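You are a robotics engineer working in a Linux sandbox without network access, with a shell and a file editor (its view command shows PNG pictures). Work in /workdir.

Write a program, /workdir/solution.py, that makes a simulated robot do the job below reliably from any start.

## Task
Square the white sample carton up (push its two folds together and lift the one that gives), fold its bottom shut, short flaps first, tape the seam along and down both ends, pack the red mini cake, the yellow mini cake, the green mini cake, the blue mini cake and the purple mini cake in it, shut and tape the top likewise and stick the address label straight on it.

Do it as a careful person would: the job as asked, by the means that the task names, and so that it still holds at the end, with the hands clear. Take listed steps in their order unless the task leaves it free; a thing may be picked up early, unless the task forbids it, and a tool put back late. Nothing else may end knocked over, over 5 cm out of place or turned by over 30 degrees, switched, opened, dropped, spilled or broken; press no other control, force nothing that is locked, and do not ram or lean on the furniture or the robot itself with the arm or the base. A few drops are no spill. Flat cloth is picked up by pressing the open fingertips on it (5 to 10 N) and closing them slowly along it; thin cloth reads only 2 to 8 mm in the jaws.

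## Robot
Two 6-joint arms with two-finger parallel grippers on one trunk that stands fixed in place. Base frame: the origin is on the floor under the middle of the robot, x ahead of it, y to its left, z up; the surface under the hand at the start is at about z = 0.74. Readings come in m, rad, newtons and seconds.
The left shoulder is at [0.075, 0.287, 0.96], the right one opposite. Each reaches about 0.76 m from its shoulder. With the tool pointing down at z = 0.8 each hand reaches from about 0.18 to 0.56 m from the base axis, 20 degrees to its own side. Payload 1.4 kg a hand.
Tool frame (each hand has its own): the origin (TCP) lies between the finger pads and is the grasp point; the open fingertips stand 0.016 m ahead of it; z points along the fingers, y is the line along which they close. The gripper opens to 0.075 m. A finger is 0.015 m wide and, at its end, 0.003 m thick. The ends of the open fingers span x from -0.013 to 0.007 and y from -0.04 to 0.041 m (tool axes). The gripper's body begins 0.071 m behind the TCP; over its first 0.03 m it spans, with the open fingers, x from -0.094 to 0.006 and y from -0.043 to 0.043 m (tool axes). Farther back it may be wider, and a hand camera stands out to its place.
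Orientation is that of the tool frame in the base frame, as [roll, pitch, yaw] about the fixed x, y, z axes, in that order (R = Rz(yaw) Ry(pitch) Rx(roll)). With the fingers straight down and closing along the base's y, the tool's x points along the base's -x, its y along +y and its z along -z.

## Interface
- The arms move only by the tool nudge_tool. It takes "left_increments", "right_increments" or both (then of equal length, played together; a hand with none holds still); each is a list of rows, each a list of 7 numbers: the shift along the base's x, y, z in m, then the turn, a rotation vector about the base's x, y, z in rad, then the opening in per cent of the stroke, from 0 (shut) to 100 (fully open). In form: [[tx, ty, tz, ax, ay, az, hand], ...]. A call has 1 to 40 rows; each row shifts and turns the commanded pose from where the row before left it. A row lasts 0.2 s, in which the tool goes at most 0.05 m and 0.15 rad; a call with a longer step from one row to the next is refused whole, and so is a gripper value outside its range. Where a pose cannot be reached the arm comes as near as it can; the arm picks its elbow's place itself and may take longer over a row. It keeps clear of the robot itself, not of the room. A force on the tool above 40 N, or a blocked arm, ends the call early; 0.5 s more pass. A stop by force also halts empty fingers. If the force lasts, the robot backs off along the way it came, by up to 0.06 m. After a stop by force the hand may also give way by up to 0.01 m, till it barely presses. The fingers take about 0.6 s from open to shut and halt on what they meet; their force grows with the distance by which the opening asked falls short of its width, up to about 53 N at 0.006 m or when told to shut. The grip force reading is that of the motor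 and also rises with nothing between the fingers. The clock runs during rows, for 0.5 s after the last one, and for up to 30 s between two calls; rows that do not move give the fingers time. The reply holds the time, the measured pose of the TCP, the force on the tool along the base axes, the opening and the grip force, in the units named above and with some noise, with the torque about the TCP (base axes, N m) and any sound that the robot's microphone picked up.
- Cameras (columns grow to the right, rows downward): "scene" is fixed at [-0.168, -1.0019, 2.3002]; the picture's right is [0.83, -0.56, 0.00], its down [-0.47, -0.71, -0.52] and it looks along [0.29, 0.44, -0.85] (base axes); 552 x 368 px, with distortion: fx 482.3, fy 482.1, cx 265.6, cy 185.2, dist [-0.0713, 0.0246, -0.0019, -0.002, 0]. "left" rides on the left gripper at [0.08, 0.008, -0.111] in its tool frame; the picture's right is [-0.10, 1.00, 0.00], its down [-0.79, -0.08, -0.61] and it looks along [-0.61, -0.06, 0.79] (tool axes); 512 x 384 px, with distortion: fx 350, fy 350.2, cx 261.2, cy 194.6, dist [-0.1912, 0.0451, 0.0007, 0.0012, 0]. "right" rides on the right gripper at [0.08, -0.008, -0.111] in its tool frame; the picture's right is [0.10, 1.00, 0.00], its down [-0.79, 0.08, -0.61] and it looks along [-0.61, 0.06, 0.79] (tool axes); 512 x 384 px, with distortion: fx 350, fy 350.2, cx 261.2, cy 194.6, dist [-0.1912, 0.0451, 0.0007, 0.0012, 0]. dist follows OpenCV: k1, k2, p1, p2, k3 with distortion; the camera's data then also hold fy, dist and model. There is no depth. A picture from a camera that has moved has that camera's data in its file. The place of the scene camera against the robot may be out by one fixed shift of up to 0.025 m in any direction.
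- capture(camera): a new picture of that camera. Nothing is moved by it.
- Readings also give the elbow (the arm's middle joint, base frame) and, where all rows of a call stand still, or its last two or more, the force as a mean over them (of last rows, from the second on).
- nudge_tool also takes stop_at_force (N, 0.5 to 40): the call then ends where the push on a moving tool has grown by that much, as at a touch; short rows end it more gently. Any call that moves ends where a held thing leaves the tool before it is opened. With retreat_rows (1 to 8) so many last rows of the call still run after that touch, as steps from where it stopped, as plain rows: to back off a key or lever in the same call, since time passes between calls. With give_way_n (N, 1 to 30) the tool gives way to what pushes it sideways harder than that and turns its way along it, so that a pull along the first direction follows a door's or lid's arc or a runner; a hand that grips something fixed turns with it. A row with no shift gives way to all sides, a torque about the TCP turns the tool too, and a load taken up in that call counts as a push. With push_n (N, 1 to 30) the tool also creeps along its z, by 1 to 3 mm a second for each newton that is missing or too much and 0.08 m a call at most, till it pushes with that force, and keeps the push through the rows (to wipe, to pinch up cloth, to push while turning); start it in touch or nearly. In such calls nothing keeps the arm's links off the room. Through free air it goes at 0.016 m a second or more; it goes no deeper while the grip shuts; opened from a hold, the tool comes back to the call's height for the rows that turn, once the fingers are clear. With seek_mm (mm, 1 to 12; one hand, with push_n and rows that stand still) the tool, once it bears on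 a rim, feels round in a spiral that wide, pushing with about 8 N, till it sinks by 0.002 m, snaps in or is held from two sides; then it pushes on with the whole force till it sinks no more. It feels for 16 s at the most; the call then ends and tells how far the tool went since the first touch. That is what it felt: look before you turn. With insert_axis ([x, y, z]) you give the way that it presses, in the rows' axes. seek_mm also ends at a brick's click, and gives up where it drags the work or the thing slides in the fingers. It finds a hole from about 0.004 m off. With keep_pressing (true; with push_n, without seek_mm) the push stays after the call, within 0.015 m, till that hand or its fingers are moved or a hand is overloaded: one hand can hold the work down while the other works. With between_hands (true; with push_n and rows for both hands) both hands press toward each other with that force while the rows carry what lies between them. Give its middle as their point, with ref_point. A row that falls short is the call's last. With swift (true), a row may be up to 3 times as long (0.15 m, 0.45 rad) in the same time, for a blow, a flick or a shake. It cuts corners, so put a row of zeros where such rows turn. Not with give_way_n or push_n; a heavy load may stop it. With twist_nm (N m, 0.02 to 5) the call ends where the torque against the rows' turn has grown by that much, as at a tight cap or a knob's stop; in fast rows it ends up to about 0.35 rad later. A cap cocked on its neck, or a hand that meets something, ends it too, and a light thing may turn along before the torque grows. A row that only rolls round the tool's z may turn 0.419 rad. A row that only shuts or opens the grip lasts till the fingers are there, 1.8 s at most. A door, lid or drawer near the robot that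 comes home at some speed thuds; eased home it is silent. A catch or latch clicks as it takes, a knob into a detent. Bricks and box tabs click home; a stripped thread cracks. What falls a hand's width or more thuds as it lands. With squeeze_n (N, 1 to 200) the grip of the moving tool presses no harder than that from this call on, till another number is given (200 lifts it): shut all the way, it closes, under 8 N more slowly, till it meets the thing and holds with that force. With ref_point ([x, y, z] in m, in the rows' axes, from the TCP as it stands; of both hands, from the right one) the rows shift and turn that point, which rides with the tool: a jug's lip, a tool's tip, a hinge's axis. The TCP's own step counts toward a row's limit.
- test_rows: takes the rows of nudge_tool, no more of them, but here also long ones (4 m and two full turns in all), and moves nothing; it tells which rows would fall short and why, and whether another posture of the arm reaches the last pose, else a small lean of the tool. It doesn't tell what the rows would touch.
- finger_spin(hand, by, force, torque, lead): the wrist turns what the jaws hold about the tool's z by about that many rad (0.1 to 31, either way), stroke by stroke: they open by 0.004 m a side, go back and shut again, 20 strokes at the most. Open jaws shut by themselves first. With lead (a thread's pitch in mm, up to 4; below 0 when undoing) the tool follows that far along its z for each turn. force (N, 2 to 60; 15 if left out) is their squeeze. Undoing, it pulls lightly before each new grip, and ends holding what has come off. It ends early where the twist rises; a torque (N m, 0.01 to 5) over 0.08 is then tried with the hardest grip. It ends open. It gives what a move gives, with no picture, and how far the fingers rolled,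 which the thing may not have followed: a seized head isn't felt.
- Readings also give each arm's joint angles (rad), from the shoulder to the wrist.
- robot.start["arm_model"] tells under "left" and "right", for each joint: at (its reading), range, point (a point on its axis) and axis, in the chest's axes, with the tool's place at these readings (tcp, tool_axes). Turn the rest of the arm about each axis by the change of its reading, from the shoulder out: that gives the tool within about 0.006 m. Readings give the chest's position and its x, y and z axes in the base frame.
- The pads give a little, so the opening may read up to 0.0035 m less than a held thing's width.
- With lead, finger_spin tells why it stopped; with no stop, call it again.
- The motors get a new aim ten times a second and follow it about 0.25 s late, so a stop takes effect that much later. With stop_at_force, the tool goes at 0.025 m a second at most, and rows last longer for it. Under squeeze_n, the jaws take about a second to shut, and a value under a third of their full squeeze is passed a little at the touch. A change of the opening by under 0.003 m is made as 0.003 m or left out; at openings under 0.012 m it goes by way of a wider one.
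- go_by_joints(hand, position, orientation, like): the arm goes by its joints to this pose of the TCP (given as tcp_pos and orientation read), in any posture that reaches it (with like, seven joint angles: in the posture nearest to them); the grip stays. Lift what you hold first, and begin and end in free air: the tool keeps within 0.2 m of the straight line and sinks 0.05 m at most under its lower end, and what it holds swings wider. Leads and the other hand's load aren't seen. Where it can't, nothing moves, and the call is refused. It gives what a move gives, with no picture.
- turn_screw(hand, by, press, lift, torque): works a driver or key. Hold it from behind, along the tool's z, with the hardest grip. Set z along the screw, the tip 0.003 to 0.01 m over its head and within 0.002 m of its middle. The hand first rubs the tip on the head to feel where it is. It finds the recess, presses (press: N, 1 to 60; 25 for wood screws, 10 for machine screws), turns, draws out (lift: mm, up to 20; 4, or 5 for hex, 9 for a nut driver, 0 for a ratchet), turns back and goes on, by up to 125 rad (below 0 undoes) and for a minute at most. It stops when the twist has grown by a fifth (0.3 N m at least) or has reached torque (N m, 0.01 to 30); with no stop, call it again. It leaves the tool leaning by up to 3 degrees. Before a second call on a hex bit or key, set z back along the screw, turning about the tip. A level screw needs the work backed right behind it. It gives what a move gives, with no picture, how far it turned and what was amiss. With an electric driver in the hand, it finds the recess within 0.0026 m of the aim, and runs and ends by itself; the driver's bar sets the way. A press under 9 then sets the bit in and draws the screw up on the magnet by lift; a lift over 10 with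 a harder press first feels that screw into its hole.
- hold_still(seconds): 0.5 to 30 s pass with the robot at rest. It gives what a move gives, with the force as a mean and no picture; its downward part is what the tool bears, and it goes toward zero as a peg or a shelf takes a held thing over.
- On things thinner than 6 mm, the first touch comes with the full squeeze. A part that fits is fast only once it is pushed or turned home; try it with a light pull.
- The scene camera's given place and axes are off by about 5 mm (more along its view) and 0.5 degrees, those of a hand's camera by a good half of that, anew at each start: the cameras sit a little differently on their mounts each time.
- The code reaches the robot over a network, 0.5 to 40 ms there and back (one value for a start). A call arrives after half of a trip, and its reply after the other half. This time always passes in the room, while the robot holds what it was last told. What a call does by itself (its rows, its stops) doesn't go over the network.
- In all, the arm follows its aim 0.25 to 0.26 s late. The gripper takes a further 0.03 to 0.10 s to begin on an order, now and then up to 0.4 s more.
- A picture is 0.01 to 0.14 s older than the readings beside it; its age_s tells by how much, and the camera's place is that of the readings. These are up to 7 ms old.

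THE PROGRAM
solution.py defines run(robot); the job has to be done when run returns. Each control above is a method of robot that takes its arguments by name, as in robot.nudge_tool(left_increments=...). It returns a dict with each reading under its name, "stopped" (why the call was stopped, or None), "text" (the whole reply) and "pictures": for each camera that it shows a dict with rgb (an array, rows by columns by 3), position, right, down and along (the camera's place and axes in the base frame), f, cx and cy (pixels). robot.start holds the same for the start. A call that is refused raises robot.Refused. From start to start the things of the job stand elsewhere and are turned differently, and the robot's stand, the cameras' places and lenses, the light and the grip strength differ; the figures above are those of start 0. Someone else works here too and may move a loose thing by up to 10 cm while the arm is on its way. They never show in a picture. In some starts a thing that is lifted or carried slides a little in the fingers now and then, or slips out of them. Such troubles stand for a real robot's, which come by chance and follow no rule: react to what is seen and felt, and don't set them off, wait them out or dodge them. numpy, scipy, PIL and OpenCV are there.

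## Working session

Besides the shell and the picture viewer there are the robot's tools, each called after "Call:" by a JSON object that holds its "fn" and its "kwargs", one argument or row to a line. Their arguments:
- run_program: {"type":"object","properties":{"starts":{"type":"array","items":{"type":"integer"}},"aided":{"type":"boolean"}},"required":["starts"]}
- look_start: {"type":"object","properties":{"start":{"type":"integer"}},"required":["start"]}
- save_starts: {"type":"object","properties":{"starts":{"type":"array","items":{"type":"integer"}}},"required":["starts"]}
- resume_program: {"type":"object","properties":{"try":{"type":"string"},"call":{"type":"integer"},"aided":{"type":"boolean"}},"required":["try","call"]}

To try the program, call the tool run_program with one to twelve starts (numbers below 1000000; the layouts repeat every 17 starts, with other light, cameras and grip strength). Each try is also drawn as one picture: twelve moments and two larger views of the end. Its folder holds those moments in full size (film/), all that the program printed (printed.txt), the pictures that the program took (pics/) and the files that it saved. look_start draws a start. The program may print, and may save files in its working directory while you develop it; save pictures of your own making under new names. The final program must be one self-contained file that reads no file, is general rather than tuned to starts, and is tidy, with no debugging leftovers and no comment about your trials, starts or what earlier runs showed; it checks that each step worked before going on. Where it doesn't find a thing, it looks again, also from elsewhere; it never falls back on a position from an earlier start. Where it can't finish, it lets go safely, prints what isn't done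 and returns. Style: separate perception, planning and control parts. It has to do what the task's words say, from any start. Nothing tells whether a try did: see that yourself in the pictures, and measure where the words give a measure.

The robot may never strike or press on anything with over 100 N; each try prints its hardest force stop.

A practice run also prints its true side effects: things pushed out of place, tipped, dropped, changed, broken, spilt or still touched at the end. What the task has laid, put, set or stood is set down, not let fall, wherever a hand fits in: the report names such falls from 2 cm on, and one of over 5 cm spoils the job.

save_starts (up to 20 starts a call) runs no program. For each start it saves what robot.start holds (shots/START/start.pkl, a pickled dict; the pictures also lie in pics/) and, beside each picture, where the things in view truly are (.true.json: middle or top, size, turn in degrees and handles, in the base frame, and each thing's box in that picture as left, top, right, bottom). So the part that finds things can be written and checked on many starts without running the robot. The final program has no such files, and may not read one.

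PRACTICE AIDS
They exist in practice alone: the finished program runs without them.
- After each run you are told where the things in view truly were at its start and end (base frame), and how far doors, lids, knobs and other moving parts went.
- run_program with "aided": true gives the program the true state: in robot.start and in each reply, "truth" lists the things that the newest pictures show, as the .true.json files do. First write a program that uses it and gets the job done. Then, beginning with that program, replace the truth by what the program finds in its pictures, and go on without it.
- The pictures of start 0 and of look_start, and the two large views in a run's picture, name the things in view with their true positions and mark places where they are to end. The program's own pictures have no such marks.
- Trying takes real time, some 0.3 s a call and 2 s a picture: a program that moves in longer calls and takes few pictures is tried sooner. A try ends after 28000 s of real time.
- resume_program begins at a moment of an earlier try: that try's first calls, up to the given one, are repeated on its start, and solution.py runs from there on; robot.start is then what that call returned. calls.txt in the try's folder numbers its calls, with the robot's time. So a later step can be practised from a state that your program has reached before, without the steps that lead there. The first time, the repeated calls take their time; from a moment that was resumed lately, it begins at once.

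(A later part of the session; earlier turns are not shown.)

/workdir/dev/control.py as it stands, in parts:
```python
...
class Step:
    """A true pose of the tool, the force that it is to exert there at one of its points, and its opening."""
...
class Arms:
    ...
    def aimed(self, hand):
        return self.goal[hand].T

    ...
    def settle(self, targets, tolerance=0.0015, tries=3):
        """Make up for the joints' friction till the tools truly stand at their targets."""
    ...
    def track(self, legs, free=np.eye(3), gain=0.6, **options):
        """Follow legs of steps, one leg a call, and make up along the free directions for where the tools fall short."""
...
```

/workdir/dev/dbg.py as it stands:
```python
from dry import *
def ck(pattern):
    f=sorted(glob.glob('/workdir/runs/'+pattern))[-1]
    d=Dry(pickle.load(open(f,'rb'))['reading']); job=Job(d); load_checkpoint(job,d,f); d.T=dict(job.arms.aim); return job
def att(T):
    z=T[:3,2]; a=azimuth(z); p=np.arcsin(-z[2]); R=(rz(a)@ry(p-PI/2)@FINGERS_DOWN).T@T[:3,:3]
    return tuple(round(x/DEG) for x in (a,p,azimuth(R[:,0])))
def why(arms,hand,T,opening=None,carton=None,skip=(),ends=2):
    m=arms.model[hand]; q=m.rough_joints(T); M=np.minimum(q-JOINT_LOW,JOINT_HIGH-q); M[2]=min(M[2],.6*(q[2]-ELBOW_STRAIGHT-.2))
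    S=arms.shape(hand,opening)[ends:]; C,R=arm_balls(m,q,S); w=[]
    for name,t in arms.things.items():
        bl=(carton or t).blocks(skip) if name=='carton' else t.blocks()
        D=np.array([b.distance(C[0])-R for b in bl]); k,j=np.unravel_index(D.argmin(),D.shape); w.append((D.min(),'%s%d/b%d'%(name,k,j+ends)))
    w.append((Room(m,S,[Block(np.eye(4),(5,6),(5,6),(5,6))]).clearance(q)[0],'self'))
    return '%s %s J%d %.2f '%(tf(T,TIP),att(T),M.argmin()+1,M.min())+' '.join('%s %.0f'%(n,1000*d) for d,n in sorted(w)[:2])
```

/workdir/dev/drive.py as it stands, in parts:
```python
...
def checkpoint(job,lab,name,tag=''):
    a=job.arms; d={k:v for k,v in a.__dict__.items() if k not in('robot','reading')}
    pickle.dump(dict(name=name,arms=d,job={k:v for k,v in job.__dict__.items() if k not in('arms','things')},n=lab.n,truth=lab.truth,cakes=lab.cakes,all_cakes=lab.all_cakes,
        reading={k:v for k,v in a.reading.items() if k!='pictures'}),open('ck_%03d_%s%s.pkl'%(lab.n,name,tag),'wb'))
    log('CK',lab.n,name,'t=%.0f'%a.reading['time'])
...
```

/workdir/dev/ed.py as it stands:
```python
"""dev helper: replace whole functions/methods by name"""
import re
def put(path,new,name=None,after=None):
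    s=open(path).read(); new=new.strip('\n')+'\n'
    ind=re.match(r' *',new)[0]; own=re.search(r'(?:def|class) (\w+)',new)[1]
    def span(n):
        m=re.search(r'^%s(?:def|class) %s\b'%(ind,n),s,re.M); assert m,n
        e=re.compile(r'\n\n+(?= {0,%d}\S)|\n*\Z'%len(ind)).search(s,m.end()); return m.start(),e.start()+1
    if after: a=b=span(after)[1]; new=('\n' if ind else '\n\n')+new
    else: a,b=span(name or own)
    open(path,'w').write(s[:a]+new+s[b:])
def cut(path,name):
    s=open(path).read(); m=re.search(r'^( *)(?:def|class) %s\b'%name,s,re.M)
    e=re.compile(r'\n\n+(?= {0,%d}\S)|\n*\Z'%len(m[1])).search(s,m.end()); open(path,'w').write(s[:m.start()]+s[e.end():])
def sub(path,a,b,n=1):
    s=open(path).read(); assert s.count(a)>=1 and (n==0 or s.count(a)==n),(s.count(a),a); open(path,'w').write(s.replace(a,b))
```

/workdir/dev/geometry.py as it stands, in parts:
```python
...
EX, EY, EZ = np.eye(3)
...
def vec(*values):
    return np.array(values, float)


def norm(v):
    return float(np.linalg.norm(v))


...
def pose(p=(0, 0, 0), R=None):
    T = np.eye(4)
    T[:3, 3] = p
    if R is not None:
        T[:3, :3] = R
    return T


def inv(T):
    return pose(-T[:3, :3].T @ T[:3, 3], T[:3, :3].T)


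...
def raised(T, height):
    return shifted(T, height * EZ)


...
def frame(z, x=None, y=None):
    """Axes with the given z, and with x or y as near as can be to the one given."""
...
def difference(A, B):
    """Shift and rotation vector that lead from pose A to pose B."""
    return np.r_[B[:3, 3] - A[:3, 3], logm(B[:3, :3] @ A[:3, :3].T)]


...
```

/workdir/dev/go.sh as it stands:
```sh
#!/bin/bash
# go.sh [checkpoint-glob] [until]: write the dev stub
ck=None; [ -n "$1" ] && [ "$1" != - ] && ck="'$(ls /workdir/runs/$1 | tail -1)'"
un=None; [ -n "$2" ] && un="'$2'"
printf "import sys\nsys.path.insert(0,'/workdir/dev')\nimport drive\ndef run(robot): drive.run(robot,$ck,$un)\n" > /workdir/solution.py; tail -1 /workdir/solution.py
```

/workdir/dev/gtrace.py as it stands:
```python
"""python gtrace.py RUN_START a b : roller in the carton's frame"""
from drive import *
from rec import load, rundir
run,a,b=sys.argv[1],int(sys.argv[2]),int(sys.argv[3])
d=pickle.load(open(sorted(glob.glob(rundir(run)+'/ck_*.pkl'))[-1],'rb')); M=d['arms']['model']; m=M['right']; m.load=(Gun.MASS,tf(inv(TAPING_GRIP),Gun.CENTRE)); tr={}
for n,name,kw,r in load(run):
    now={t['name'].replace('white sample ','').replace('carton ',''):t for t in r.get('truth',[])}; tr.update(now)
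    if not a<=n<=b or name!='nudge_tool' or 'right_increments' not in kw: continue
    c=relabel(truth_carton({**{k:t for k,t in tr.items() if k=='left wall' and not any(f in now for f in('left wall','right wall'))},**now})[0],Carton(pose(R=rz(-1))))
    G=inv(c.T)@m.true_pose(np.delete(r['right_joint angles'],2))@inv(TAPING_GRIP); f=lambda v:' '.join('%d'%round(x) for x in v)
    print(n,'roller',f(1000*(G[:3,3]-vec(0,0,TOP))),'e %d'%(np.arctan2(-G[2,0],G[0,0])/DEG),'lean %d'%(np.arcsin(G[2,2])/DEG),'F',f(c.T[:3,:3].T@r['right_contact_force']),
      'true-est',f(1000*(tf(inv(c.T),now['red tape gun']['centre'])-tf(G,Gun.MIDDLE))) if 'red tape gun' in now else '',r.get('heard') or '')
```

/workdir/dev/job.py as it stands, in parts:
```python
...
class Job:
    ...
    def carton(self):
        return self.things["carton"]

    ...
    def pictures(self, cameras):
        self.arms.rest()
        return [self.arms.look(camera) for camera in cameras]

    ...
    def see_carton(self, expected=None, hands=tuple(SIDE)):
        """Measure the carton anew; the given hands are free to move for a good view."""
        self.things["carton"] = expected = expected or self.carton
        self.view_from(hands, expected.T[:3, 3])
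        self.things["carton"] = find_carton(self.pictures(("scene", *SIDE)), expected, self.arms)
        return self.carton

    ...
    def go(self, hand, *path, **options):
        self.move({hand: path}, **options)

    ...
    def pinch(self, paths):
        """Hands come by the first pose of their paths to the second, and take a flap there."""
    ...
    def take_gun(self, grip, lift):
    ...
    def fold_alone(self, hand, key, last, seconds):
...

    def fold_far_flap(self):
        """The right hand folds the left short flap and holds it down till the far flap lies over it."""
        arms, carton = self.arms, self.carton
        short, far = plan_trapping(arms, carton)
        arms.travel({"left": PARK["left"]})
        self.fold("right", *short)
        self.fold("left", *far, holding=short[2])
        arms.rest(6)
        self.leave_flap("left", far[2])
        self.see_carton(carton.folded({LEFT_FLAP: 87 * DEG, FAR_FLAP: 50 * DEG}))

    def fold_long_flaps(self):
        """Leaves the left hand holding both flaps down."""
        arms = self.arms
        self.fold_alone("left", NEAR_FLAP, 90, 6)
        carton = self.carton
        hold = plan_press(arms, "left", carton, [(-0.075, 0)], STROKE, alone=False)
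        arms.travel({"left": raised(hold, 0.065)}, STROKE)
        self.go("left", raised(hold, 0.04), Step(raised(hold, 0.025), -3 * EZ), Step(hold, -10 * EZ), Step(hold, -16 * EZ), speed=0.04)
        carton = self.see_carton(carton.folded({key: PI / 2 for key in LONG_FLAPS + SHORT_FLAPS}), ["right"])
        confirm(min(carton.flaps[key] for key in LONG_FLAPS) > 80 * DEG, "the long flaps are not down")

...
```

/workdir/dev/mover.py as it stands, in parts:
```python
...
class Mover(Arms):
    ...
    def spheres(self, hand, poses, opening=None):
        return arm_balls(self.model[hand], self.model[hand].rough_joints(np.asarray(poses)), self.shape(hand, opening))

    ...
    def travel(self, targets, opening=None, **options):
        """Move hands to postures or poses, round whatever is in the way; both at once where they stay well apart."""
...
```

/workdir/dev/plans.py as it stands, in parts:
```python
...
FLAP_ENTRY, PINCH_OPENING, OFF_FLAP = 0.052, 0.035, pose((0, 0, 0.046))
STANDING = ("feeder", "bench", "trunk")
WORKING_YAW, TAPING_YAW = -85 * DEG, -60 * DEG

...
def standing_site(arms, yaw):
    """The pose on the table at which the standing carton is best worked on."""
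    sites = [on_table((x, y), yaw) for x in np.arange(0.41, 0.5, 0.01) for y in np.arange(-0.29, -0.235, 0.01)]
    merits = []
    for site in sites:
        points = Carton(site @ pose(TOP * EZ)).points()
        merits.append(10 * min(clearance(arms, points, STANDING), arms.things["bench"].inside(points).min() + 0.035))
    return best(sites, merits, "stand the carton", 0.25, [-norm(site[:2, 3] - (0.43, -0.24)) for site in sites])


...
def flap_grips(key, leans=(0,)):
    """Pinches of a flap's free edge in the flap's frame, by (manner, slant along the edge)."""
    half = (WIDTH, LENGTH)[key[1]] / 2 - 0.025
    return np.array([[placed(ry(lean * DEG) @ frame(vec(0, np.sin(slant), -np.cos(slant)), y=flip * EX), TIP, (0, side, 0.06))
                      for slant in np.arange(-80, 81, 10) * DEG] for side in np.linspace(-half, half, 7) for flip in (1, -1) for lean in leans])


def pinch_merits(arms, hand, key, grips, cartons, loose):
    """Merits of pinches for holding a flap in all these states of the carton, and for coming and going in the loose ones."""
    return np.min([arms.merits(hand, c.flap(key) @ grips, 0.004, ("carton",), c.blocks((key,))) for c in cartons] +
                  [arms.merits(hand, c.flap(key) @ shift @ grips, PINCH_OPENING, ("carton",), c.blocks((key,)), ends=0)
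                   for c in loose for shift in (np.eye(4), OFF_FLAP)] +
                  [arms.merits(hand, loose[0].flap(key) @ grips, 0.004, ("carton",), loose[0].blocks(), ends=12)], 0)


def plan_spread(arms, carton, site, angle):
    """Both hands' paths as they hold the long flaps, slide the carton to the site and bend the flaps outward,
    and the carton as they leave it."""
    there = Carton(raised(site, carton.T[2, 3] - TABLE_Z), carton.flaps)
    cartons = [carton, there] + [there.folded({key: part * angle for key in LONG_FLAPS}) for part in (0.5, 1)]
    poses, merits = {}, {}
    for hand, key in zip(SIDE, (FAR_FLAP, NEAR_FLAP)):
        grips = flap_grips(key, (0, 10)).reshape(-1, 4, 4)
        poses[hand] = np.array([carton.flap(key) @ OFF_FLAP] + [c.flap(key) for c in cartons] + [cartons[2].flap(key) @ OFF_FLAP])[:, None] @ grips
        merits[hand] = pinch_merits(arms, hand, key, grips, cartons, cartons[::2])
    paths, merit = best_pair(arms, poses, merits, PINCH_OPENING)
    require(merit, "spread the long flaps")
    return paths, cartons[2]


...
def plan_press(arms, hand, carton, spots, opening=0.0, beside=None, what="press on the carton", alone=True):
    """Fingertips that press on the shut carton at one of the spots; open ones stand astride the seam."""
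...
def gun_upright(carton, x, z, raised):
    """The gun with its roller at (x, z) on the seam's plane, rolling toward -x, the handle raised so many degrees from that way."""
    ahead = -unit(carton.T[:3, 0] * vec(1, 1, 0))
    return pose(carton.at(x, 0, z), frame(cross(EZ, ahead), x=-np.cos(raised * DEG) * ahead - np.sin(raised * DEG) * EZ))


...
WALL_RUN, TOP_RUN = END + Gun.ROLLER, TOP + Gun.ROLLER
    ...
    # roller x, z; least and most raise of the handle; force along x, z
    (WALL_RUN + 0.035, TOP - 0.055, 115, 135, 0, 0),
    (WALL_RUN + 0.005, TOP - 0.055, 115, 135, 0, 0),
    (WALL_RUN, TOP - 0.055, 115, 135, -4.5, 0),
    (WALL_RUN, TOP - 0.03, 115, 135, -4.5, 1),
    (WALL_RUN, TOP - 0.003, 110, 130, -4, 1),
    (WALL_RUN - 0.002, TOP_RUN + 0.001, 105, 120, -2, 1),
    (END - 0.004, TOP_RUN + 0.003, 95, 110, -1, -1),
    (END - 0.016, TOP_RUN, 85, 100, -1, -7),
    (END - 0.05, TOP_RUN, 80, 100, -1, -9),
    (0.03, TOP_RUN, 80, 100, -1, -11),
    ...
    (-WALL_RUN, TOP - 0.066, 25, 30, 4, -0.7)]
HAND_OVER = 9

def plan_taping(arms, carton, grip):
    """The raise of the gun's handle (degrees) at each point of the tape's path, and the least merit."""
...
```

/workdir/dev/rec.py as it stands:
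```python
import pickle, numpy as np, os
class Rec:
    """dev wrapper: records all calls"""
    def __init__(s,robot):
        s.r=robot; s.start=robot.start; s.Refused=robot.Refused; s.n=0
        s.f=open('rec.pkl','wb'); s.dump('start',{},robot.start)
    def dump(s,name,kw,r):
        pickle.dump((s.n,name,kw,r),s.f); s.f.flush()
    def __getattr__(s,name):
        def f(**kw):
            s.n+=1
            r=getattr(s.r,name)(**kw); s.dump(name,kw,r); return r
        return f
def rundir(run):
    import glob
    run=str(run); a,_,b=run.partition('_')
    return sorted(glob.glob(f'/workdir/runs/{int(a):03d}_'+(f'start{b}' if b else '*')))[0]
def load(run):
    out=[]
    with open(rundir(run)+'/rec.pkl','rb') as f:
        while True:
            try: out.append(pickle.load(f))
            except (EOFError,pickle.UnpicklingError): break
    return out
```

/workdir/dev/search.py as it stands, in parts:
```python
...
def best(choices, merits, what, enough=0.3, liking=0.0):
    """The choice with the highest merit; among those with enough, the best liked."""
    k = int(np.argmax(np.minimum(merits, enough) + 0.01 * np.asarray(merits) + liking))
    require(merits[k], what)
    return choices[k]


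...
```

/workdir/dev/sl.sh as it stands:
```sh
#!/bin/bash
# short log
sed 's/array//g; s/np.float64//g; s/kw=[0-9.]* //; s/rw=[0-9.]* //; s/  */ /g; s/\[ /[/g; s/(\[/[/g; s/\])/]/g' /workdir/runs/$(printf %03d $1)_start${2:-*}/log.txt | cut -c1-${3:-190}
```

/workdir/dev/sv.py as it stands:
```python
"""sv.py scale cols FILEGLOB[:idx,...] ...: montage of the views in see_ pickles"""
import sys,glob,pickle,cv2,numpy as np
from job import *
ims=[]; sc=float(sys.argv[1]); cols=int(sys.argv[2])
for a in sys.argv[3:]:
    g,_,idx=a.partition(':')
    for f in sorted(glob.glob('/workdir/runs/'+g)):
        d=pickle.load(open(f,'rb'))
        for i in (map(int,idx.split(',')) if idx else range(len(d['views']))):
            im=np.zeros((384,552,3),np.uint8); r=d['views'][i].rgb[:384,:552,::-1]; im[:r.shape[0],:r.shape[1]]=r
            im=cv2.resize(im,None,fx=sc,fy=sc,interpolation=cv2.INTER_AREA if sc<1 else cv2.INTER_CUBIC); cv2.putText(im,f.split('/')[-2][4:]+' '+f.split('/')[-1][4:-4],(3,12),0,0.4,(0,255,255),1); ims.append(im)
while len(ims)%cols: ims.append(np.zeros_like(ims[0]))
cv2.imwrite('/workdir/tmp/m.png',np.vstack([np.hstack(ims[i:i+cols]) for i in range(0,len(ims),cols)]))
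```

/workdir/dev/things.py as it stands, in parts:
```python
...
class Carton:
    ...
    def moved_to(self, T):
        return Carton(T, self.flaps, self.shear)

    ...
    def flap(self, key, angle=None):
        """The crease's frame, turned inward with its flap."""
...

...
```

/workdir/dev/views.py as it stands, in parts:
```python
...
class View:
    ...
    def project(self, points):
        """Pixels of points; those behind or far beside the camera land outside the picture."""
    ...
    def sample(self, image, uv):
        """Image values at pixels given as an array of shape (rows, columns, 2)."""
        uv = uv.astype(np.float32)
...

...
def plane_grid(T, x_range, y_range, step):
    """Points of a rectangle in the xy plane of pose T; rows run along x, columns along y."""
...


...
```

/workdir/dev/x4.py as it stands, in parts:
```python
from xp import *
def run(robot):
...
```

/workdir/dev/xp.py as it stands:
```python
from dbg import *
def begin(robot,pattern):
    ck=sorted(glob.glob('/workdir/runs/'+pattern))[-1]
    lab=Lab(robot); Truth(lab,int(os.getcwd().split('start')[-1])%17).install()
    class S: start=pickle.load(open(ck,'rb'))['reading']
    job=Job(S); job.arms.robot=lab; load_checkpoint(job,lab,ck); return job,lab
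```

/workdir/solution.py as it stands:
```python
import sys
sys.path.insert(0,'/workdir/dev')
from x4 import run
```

View /workdir/tmp/m.png

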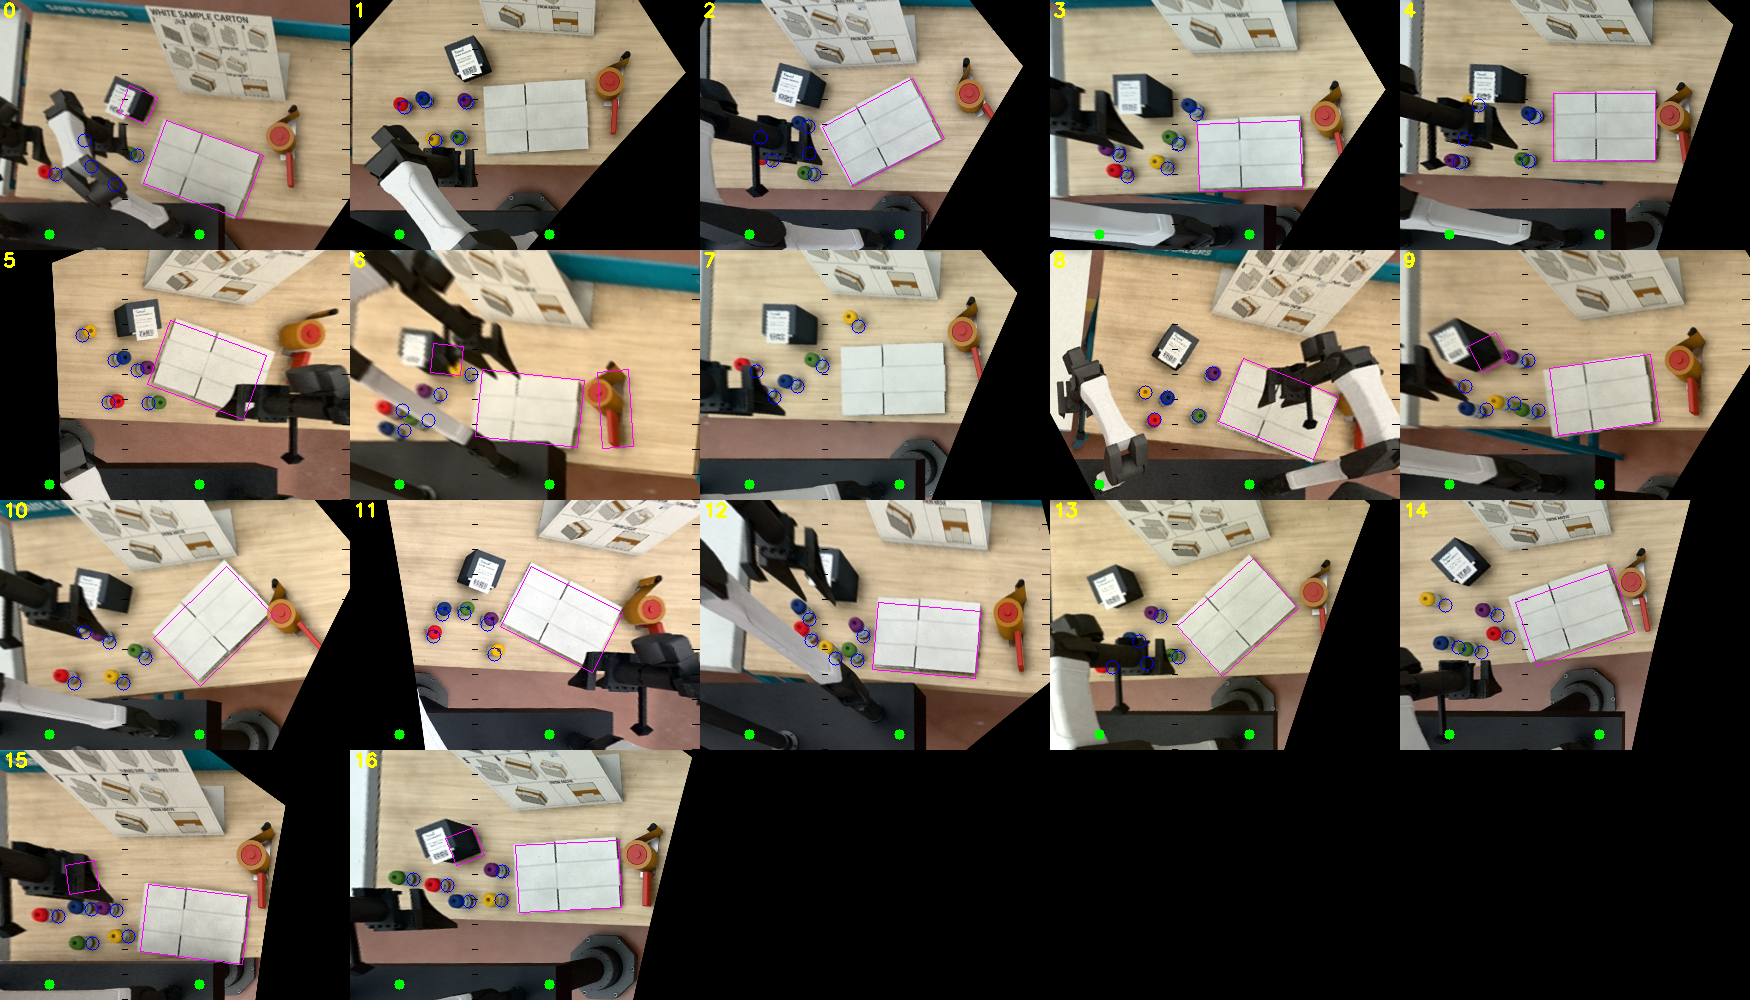

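```bash
cd /workdir/dev && cat > /tmp/e.py <<'E'
from ed import *
sub('plans.py','-85 * DEG, -60 * DEG','-85 * DEG, -55 * DEG')
sub('plans.py','for x in np.arange(0.41, 0.5, 0.01) for y in np.arange(-0.29, -0.235, 0.01)]','for x in np.arange(0.42, 0.49, 0.01) for y in np.arange(-0.28, -0.215, 0.01)]')
sub('plans.py','(0.43, -0.24)) for site in sites])','(0.44, -0.23)) for site in sites])')
sub('plans.py','''    (WALL_RUN + 0.035, TOP - 0.055, 115, 135, 0, 0),
    (WALL_RUN + 0.005, TOP - 0.055, 115, 135, 0, 0),
    (WALL_RUN, TOP - 0.055, 115, 135, -4.5, 0),
    (WALL_RUN, TOP - 0.03, 115, 135, -4.5, 1),
    (WALL_RUN, TOP - 0.003, 110, 130, -4, 1),
    (WALL_RUN - 0.002, TOP_RUN + 0.001, 105, 120, -2, 1),
    (END - 0.004, TOP_RUN + 0.003, 95, 110, -1, -1),
    (END - 0.016, TOP_RUN, 85, 100, -1, -7),
''','''    (WALL_RUN + 0.035, TOP - 0.051, 115, 135, 0, 0),
    (WALL_RUN + 0.005, TOP - 0.051, 115, 135, 0, 0),
    (WALL_RUN, TOP - 0.051, 115, 135, -4.5, 0),
    (WALL_RUN, TOP - 0.03, 115, 135, -4.5, 1),
    (WALL_RUN, TOP - 0.011, 110, 130, -4, 1),
    (WALL_RUN, TOP - 0.008, 110, 130, -0.7, 1),
    (WALL_RUN, TOP_RUN + 0.001, 105, 120, 0, 1),
    (END - 0.005, TOP_RUN + 0.003, 95, 110, -0.5, 0),
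    (END - 0.009, TOP_RUN, 90, 105, -0.5, -7),
''')
sub('plans.py','HAND_OVER = 9','HAND_OVER = 10')
put('plans.py','''
def plan_slide(arms, carton, site):
    """A hand, its path as it holds a long flap and slides the carton to the site, and the carton there."""
    there, options = carton.moved_to(raised(site, carton.T[2, 3] - TABLE_Z)), []
    for hand, key in itertools.product(SIDE, LONG_FLAPS):
        grips = flap_grips(key).reshape(-1, 4, 4)
        merits = pinch_merits(arms, hand, key, grips, [carton, there], [carton, there])
        k = np.argmax(np.minimum(merits, 0.12) + 0.01 * merits - 0.2 * np.abs(grips[:, 1, 3]))
        flaps = (carton.flap(key) @ OFF_FLAP, carton.flap(key), there.flap(key), there.flap(key) @ OFF_FLAP)
        options.append(((hand, [T @ grips[k] for T in flaps], there), merits[k]))
    return best(*zip(*options), "slide the carton")
''',after='plan_spread')
put('job.py','''
    def slide_to_site(self):
        arms = self.arms
        for _ in range(2):
            site = standing_site(arms, TAPING_YAW)
            off = difference(self.carton.T, site)
            if norm(off[:2]) < 0.016 and abs(off[5]) < 5 * DEG:
                break
            hand, path, there = plan_slide(arms, self.carton, site)
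            arms.travel({OTHER[hand]: PARK[OTHER[hand]]})
            self.pinch({hand: path})
            self.go(hand, Step(path[2], -0.5 * EZ), speed=0.04, turn=0.15)
            arms.settle({hand: path[2]}, 0.003, 2)
            self.go(hand, Step(path[2], opening=PINCH_OPENING), path[3], speed=0.08)
            self.see_carton(there)
''',after='fold_far_flap')
sub('job.py','''        self.fold_alone("left", NEAR_FLAP, 90, 6)
''','''        self.fold_alone("left", NEAR_FLAP, 90, 6)
        self.slide_to_site()
''')
E
./py /tmp/e.py && LOW=.2 python dry.py /workdir/runs/062_start3/ck_577_t_far.pkl && ./go.sh '062_start3/ck_577*'
```

```text
t_long      54s cpu 1.6 fold a flap 0.10; slide the carton 0.07
t_tape      89s cpu 1.2 take the tape gun 0.12
label       63s cpu 1.1 
home        14s cpu 0.2 
total 219 s
def run(robot): drive.run(robot,'/workdir/runs/062_start3/ck_577_t_far.pkl',None)
```

Call:
{"fn": "resume_program", "kwargs": {
  "try": "062_start3",
  "call": 577,
  "aided": true
}}

```text
start 3: the program ran to its end; ended at 1170 s after 135 calls; force stops 0; side effects: none; picture: runs/064_start3/film.png
truly, at the start (base frame, m): white sample carton middle [0.372, -0.214, 0.742], turned -88.0 degrees; mini cake middle [0.294, 0.19, 0.76], turned 18.0 degrees; white sample carton inside top [0.327, -0.216, 0.828], turned -88.0 degrees; mini cake middle [0.327, 0.031, 0.76], turned -106.0 degrees; mini cake middle [0.42, -0.016, 0.76], turned -171.0 degrees; mini cake middle [0.541, -0.087, 0.76], turned 9.0 degrees; mini cake middle [0.376, 0.221, 0.76], turned -108.0 degrees; address label middle [0.537, 0.071, 0.815], turned -88.0 degrees; white sample carton left bottom flap middle [0.28, -0.183, 0.749], turned to 0.0 degrees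 (shut 90.0, open 0.0); white sample carton left wall middle [0.37, -0.179, 0.749], turned to 2.0 degrees (shut 90.0, open 0.0); white sample carton front bottom flap middle [0.278, -0.218, 0.742], turned to 0.0 degrees (shut 90.0, open 0.0); white sample carton left top flap middle [0.46, -0.175, 0.749], turned to 0.0 degrees (shut 90.0, open 0.0); white sample carton front top flap middle [0.465, -0.21, 0.742], turned to 0.0 degrees (shut 90.0, open 0.0); white sample carton back bottom flap middle [0.285, -0.388, 0.752], turned to 0.0 degrees (shut 90.0, open 0.0); white sample carton back wall middle [0.379, -0.384, 0.752], turned to 178.0 degrees (shut 90.0, open 0.0); white sample carton right bottom flap middle [0.29, -0.423, 0.745], turned to -0.0 degrees (shut 90.0, open 0.0)
truly, at the end (base frame, m): white sample carton middle [0.511, -0.18, 0.792], turned -56.0 degrees; address label middle [0.432, -0.215, 0.845], turned -145.0 degrees; red tape gun middle [0.453, -0.625, 0.769], turned 11.0 degrees; white sample carton left top flap middle [0.398, -0.165, 0.839], turned to 90.0 degrees (shut 90.0, open 0.0); white sample carton left wall middle [0.372, -0.131, 0.792], turned to 87.9 degrees (shut 90.0, open 0.0); white sample carton front top flap middle [0.475, -0.204, 0.843], turned to 90.2 degrees (shut 90.0, open 0.0); label feeder middle [0.563, 0.072, 0.777], turned -88.0 degrees; white sample carton back top flap middle [0.407, -0.258, 0.843], turned to 90.2 degrees (shut 90.0, open 0.0); white sample carton back wall middle [0.371, -0.283, 0.792], turned to 92.1 degrees (shut 90.0, open 0.0); white sample carton right top flap middle [0.484, -0.297, 0.839], turned to 90.0 degrees (shut 90.0, open 0.0); white sample carton back bottom flap middle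 [0.407, -0.258, 0.742], turned to 90.0 degrees (shut 90.0, open 0.0); white sample carton right wall middle [0.51, -0.332, 0.792], turned to 87.9 degrees (shut 90.0, open 0.0)
truly, parts that move: white sample carton left bottom flap turns from 90 (shut) to 0 (open) degrees: 0 at the start, 0 to 90 on the way, 89.7 at the end; white sample carton left wall turns from 90 (shut) to 0 (open) degrees: 2 at the start, 2 to 87.9 on the way, 87.9 at the end; white sample carton front bottom flap turns from 90 (shut) to 0 (open) degrees: 0 at the start, 0 to 90.2 on the way, 90 at the end; white sample carton left top flap turns from 90 (shut) to 0 (open) degrees: 0 at the start, 0 to 101 on the way, 90 at the end; white sample carton front top flap turns from 90 (shut) to 0 (open) degrees: 0 at the start, -43.7 to 90.3 on the way, 90.2 at the end; white sample carton back bottom flap turns from 90 (shut) to 0 (open) degrees: 0 at the start, 0 to 90.3 on the way, 90 at the end; white sample carton back wall turns from 90 (shut) to 0 (open) degrees: 178 at the start, 92.1 to 178 on the way, 92.1 at the end; white sample carton right bottom flap turns from 90 (shut) to 0 (open) degrees: -0 at the start, -0 to 92.6 on the way, 89.7 at the end
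```

View /workdir/runs/064_start3/film.png

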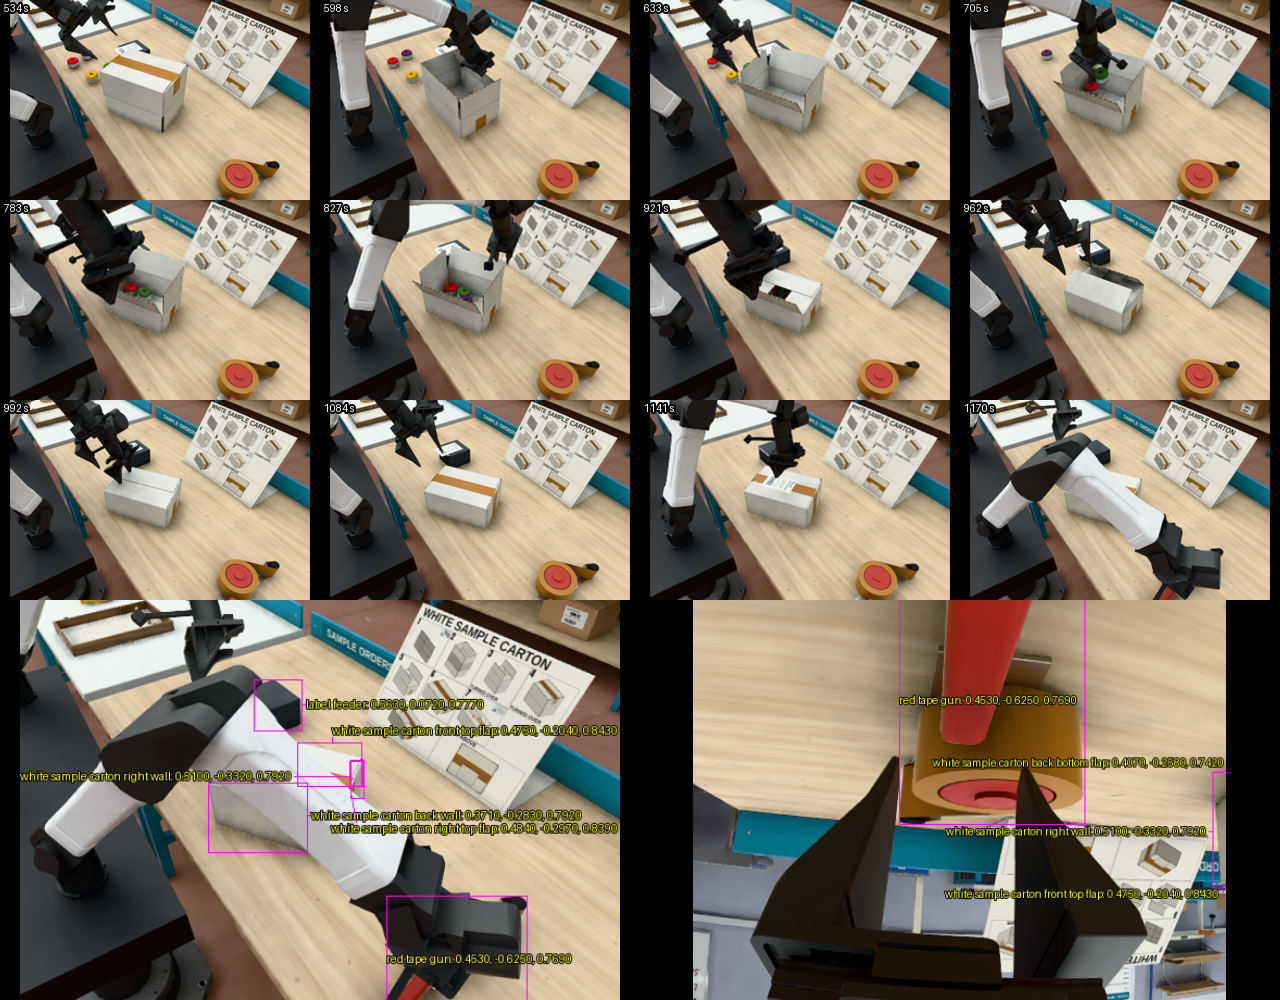

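```bash
cd /workdir/dev && ./sl.sh 64 3 170 | grep -v -i heard; ./py gtrace.py 64_3 625 655
```

```text
SEE 596 at [0.436 -0.243 0.792] yaw -62.9 z[0. 0. 1.] shear -2.1 LRNF 89 89 53 43 / 90 90 90 90 off [7. -1. 0. -0. -0. -2.] fit 0.0018
SEE 609 at [0.441 -0.231 0.792] yaw -55.6 z[0. 0. 1.] shear -2.1 LRNF 89 89 52 43 / 90 90 90 90 off [1. -1. -0. -0. 0. -1.] fit 0.0015
SEE 616 at [0.441 -0.231 0.792] yaw -55.6 z[-0. 0. 1.] shear -2.1 LRNF 90 90 90 90 / 90 90 90 90 off [0. -0. -0. -0. -0. -0.] fit 0.0012
CK 616 t_long t=992
GUN 619 [-0.003 -0.003 0. 0. 0. 0. ]
SEE 666 at [0.441 -0.23 0.792] yaw -55.6 z[0. 0. 1.] shear -2.1 LRNF 90 90 90 90 / 90 90 90 90 off [-0. 0. -0. 0. 0. -0.] fit 0.0009
CK 666 t_tape t=1084
SEE 699 at [0.441 -0.231 0.792] yaw -55.6 z[0. 0. 1.] shear -2.1 LRNF 90 90 90 90 / 90 90 90 90 off [-0. -1. 0. -0. 0. 0.] fit 0.0013
CK 699 label t=1154
GUN 702 [-0.007 -0.004 0. 0. 0. -0.017]
CK 712 home t=1170
625 roller 482 -135 -82 e 1 lean 89 F -6 1 0 true-est 1 1 5 
626 roller 480 -133 -28 e 1 lean 88 F 0 -1 -6 true-est 1 -1 3 
627 roller 170 -2 -44 e 115 lean 0 F -9 -3 -4 true-est 0 -4 2 
628 roller 170 -2 -44 e 115 lean 0 F -4 -2 -3 true-est 0 -4 2 
629 roller 141 -2 -59 e 115 lean 0 F 2 1 -6 true-est -1 -3 1 
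630 roller 133 -1 -52 e 115 lean 0 F 11 2 -4 true-est 3 -4 1 rip, snap, rip
631 roller 132 1 -33 e 115 lean 0 F 4 0 -7 true-est 3 -4 2 
632 roller 133 1 -12 e 115 lean 0 F 3 1 -6 true-est 2 -4 2 rip
633 roller 134 2 -3 e 110 lean 0 F 3 1 -4 true-est 0 -4 2 
634 roller 136 2 17 e 105 lean 0 F 9 3 -4 true-est 1 -4 1 
635 roller 110 -2 12 e 102 lean 0 F 4 1 -4 true-est 1 -3 1 
636 roller 108 -4 10 e 97 lean 0 F 4 1 5 true-est 1 -3 3 rip
637 roller 76 -1 9 e 91 lean 0 F 5 2 4 true-est 2 -1 4 rip
638 roller 36 -1 8 e 86 lean 1 F 6 3 7 true-est 1 0 5 rip
642 roller -18 -1 7 e 81 lean 1 F 4 3 6 true-est 2 0 5 rip, rip
643 roller -66 0 6 e 71 lean 1 F 2 2 5 true-est 3 1 6 rip
644 roller -103 1 8 e 61 lean 1 F 2 1 2 true-est 2 1 5 rip
645 roller -120 3 9 e 51 lean 0 F 1 0 1 true-est 0 0 3 rip
646 roller -131 -1 4 e 40 lean 0 F 4 -2 -2 true-est 1 1 2 
647 roller -130 3 2 e 34 lean 0 F -1 -1 1 true-est -2 0 3 
649 roller -134 1 -34 e 30 lean 0 F -3 0 1 true-est -2 1 2 rip
650 roller -133 0 -50 e 30 lean 0 F -3 0 -2 true-est -2 1 2 
651 roller -134 0 -67 e 30 lean 0 F -3 -1 -1 true-est -1 1 2 
652 roller -132 0 -65 e 41 lean 0 F -9 4 -10 true-est -2 1 2 snap, rip
653 roller -161 0 -64 e 42 lean 0 F -1 1 -4 true-est -1 1 3 
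```

```bash
cd /workdir/dev && grep HEARD ../runs/064_start3/log.txt | tail -4; grep TEXT ../runs/064_start3/log.txt | grep -v heard; ./py gtrace.py 56_3 310 319; python sv.py .9 3 '064*/see_666*' '064*/see_699*'
```

```text
HEARD 645 rip
HEARD 649 rip
HEARD 652 snap, rip
HEARD 656 snap
310 roller -130 2 7 e 41 lean 0 F -1 0 -2 true-est 1 0 2 
311 roller -131 3 3 e 34 lean 0 F -4 1 2 true-est -1 -1 1 
313 roller -134 1 -35 e 30 lean 0 F -3 1 -4 true-est -1 -1 1 rip
314 roller -135 1 -49 e 30 lean 0 F -3 1 -1 true-est 0 0 2 rip
315 roller -135 1 -67 e 30 lean 0 F -3 2 -2 true-est 0 0 1 
316 roller -133 -1 -68 e 41 lean 0 F -9 2 -7 true-est -1 -1 1 
317 roller -134 1 -65 e 49 lean 0 F -6 0 -6 true-est -2 0 1 snap
318 roller -159 -2 -68 e 42 lean 0 F 2 -3 -4 true-est 1 0 1 
```

View /workdir/tmp/m.png

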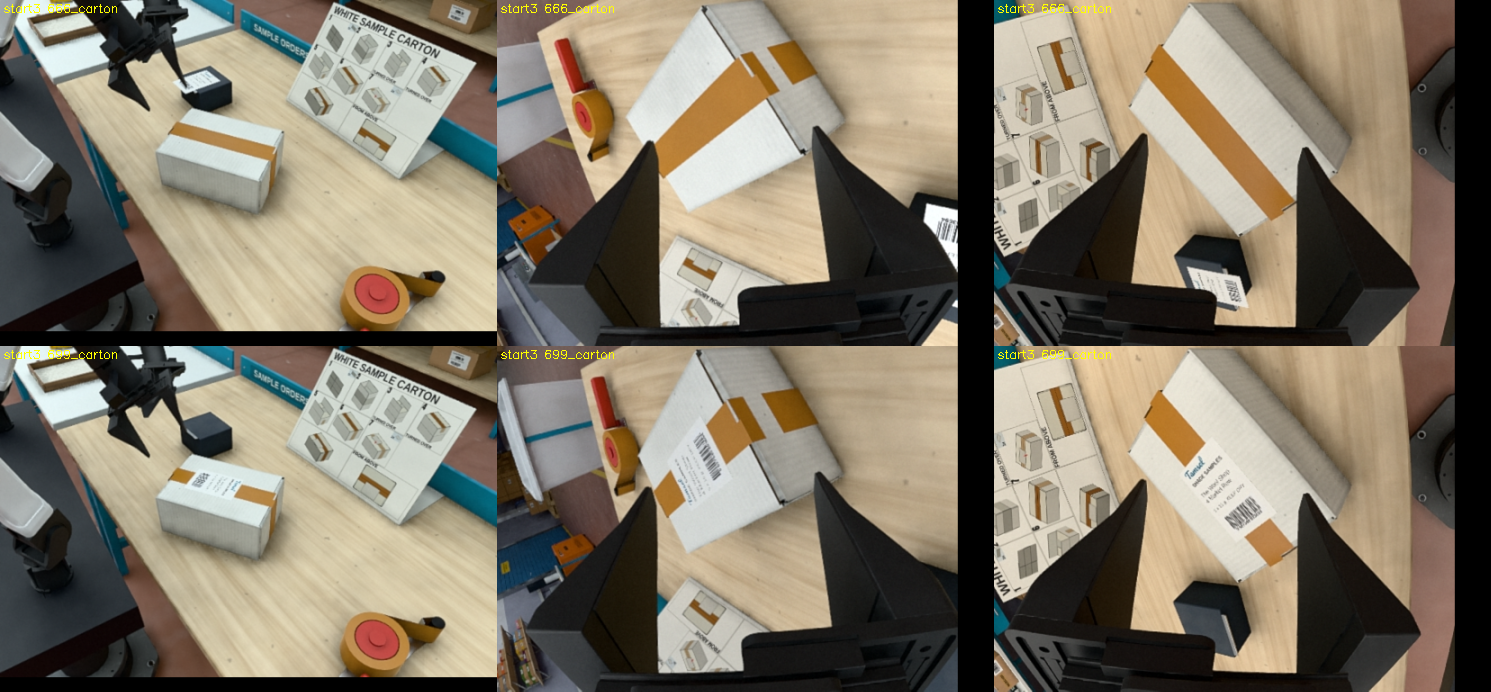

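```bash
cd /workdir/dev
cat > x5.py <<'E'
from xp import *
def wall(job,side,name):
    c=job.carton; v=job.pictures(['left'])[0]
    T=c.T@pose((side*END,0,TOP),frame(side*EX,x=-EZ)); im=v.sample(v.rgb,v.project(plane_grid(T,(-.01,.115),(-.1,.1),.0005))).copy()
    for k in range(11): cv2.line(im,(0,20+20*k),(30 if k%5 else 60,20+20*k),(255,0,0))
    cv2.imwrite('/workdir/tmp/%s.png'%name,im[...,::-1])
def start(robot):
    job,lab=begin(robot,'064_start3/ck_616*'); self=job; arms,carton=job.arms,job.carton; R=carton.T[:3,:3]
    raises,merit=plan_taping(arms,carton,TAPING_GRIP); job.take_gun(TAPING_GRIP,.06); grip=job.gun_grip; roller=inv(grip)[:3,3]
    def step(x,z,r,fx=0.,fz=0.): return Step(gun_upright(carton,x,z,r)@grip,R@vec(fx,0,fz),roller)
    def run(steps):
        for s in steps: p=R.T@s.wrench[:3]; arms.track([{"right":[s]}],R.T[np.abs(p)<1.2],speed=.05)
    steps = [step(x, z, raise_by, fx, fz) for (x, z, _, _, fx, fz), raise_by in zip(TAPE_PATH, raises)]
    cuts = [step(-WALL_RUN, TAPE_PATH[-1][1], raise_by, 4, 0) for raise_by in (42, 50, 56, 62)]
    beside = arms.spheres("right", [s.T for s in steps[HAND_OVER:] + cuts])
    hold = plan_press(arms, "left", carton, [(-0.097, 0.046), (-0.08, 0.054), (-0.055, 0.066)], 0, beside, "hold the carton")
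    arms.travel({"right": steps[0].T}, speed=0.15, turn=0.5)
    run(steps[:HAND_OVER + 1])
    self.go("left", arms.aimed("left"), raised(arms.aimed("left"), 0.035))
    arms.travel({"left": raised(hold, 0.03)}, 0)
    self.go("left", hold, Step(hold, -16 * EZ), speed=0.06)
    run(steps[HAND_OVER + 1:-3])
    self.go("left", Step(hold, -18 * EZ - 3.5 * R[:, 0])); checkpoint(job,lab,'x')
    def finish(name):
        self.go("left", Step(hold,-10*EZ), hold, raised(hold, 0.03)); arms.travel({"left": PARK["left"]})
        arms.travel({"right": raised(self.gun_rest.T @ grip, 0.06)}, speed=0.15, turn=0.5)
        job.see_carton(None,['left']); wall(job,-1,name)
    return job,lambda *a:run([step(*a)]),finish
def run(robot):
    job,go,finish=start(robot)
    for z in (.018,.026,.034,.042,.05,.058,.066): go(-WALL_RUN,TOP-z,30,6,-.7)
    go(-WALL_RUN-.025,TOP-.066,30)
    finish('m')
E
printf "import sys\nsys.path.insert(0,'/workdir/dev')\nfrom x5 import run\n" > ../solution.py; python -c "import x5"; grep -n "def plane_grid" -A8 views.py
```

```text
69:def plane_grid(T, x_range, y_range, step):
70-    """Points of a rectangle in the xy plane of pose T; rows run along x, columns along y."""
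71-    X, Y = np.meshgrid(np.arange(*x_range, step), np.arange(*y_range, step), indexing="ij")
72-    return tf(T, np.stack([X, Y, 0 * X], -1))
73-
74-
75-def table_features(view):
76-    """Specks and grain of the table top, found in the picture as it would look from straight above."""
77-    grid = plane_grid(pose((0, 0, TABLE_Z + 0.005)), (0.15, 0.9), (-0.85, 0.45), 0.001)
```

Call:
{"fn": "resume_program", "kwargs": {
  "try": "064_start3",
  "call": 616,
  "aided": true
}}

```text
start 3: the program ran to its end; ended at 1078 s after 50 calls; force stops 0; side effects: so gun is still touched; picture: runs/065_start3/film.png
truly, at the start (base frame, m): white sample carton middle [0.372, -0.214, 0.742], turned -88.0 degrees; mini cake middle [0.294, 0.19, 0.76], turned 18.0 degrees; white sample carton inside top [0.327, -0.216, 0.828], turned -88.0 degrees; mini cake middle [0.327, 0.031, 0.76], turned -106.0 degrees; mini cake middle [0.42, -0.016, 0.76], turned -171.0 degrees; mini cake middle [0.541, -0.087, 0.76], turned 9.0 degrees; mini cake middle [0.376, 0.221, 0.76], turned -108.0 degrees; address label middle [0.537, 0.071, 0.815], turned -88.0 degrees; white sample carton left bottom flap middle [0.28, -0.183, 0.749], turned to 0.0 degrees (shut 90.0, open 0.0); white sample carton left wall middle [0.37, -0.179, 0.749], turned to 2.0 degrees (shut 90.0, open 0.0); white sample carton front bottom flap middle [0.278, -0.218, 0.742], turned to 0.0 degrees (shut 90.0, open 0.0); white sample carton left top flap middle [0.46, -0.175, 0.749], turned to 0.0 degrees (shut 90.0, open 0.0); white sample carton front top flap middle [0.465, -0.21, 0.742], turned to 0.0 degrees (shut 90.0, open 0.0); white sample carton back bottom flap middle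 [0.285, -0.388, 0.752], turned to 0.0 degrees (shut 90.0, open 0.0); white sample carton back wall middle [0.379, -0.384, 0.752], turned to 178.0 degrees (shut 90.0, open 0.0); white sample carton right bottom flap middle [0.29, -0.423, 0.745], turned to -0.0 degrees (shut 90.0, open 0.0)
truly, at the end (base frame, m): white sample carton middle [0.511, -0.179, 0.792], turned -56.0 degrees; address label middle [0.537, 0.071, 0.815], turned -88.0 degrees; red tape gun middle [0.456, -0.686, 0.839], turned 12.0 degrees; white sample carton left top flap middle [0.397, -0.165, 0.839], turned to 90.0 degrees (shut 90.0, open 0.0); white sample carton left wall middle [0.372, -0.13, 0.792], turned to 87.9 degrees (shut 90.0, open 0.0); white sample carton front top flap middle [0.475, -0.203, 0.843], turned to 90.3 degrees (shut 90.0, open 0.0); white sample carton back top flap middle [0.406, -0.258, 0.843], turned to 90.2 degrees (shut 90.0, open 0.0); label feeder middle [0.563, 0.072, 0.777], turned -88.0 degrees; white sample carton back wall middle [0.371, -0.282, 0.792], turned to 92.1 degrees (shut 90.0, open 0.0); white sample carton right top flap middle [0.484, -0.296, 0.839], turned to 90.0 degrees (shut 90.0, open 0.0); white sample carton right wall middle [0.51, -0.331, 0.792], turned to 87.9 degrees (shut 90.0, open 0.0)
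truly, parts that move: white sample carton left bottom flap turns from 90 (shut) to 0 (open) degrees: 0 at the start, 0 to 89.7 on the way, 89.7 at the end; white sample carton left wall turns from 90 (shut) to 0 (open) degrees: 2 at the start, 2 to 87.9 on the way, 87.9 at the end; white sample carton front bottom flap turns from 90 (shut) to 0 (open) degrees: 0 at the start, 0 to 90 on the way, 90 at the end; white sample carton left top flap turns from 90 (shut) to 0 (open) degrees: 0 at the start, 0 to 90 on the way, 90 at the end; white sample carton front top flap turns from 90 (shut) to 0 (open) degrees: 0 at the start, 0 to 90.3 on the way, 90.3 at the end; white sample carton back bottom flap turns from 90 (shut) to 0 (open) degrees: 0 at the start, 0 to 90 on the way, 90 at the end; white sample carton back wall turns from 90 (shut) to 0 (open) degrees: 178 at the start, 92.1 to 178 on the way, 92.1 at the end; white sample carton right bottom flap turns from 90 (shut) to 0 (open) degrees: -0 at the start, -0 to 89.7 on the way, 89.7 at the end
```

```bash
cd /workdir/dev; grep HEARD ../runs/065_start3/log.txt | tail -4; ./py gtrace.py 65_3 644 658
```

```text
HEARD 644 rip
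HEARD 650 rip, snap, rip
HEARD 654 rip
HEARD 658 snap
644 roller -120 1 9 e 51 lean 0 F 1 -1 -1 true-est 1 4 3 rip
645 roller -130 -1 2 e 40 lean 1 F 1 -2 -2 true-est 0 3 3 
646 roller -131 4 2 e 33 lean 0 F 0 -3 1 true-est 0 3 3 
648 roller -128 4 1 e 26 lean -1 F -6 -2 4 true-est -2 4 3 
649 roller -130 7 0 e 24 lean -2 F -9 -1 8 true-est -1 3 4 
650 roller -132 -10 -61 e 28 lean 0 F -8 0 -4 true-est -3 3 2 rip, snap, rip
651 roller -132 -6 -60 e 29 lean 0 F -7 -1 -8 true-est -2 3 2 
652 roller -132 -4 -58 e 29 lean 1 F -6 0 -7 true-est -3 3 1 
653 roller -132 -1 -57 e 29 lean 0 F -6 -2 0 true-est -2 2 2 
654 roller -132 0 -65 e 29 lean 0 F -3 -3 -3 true-est -2 2 1 rip
655 roller -163 8 -65 e 30 lean 0 F 1 -1 -2 true-est 2 3 1 
658 roller 292 97 159 e 165 lean 46 F -12 -4 -8 true-est 2 2 3 snap
```

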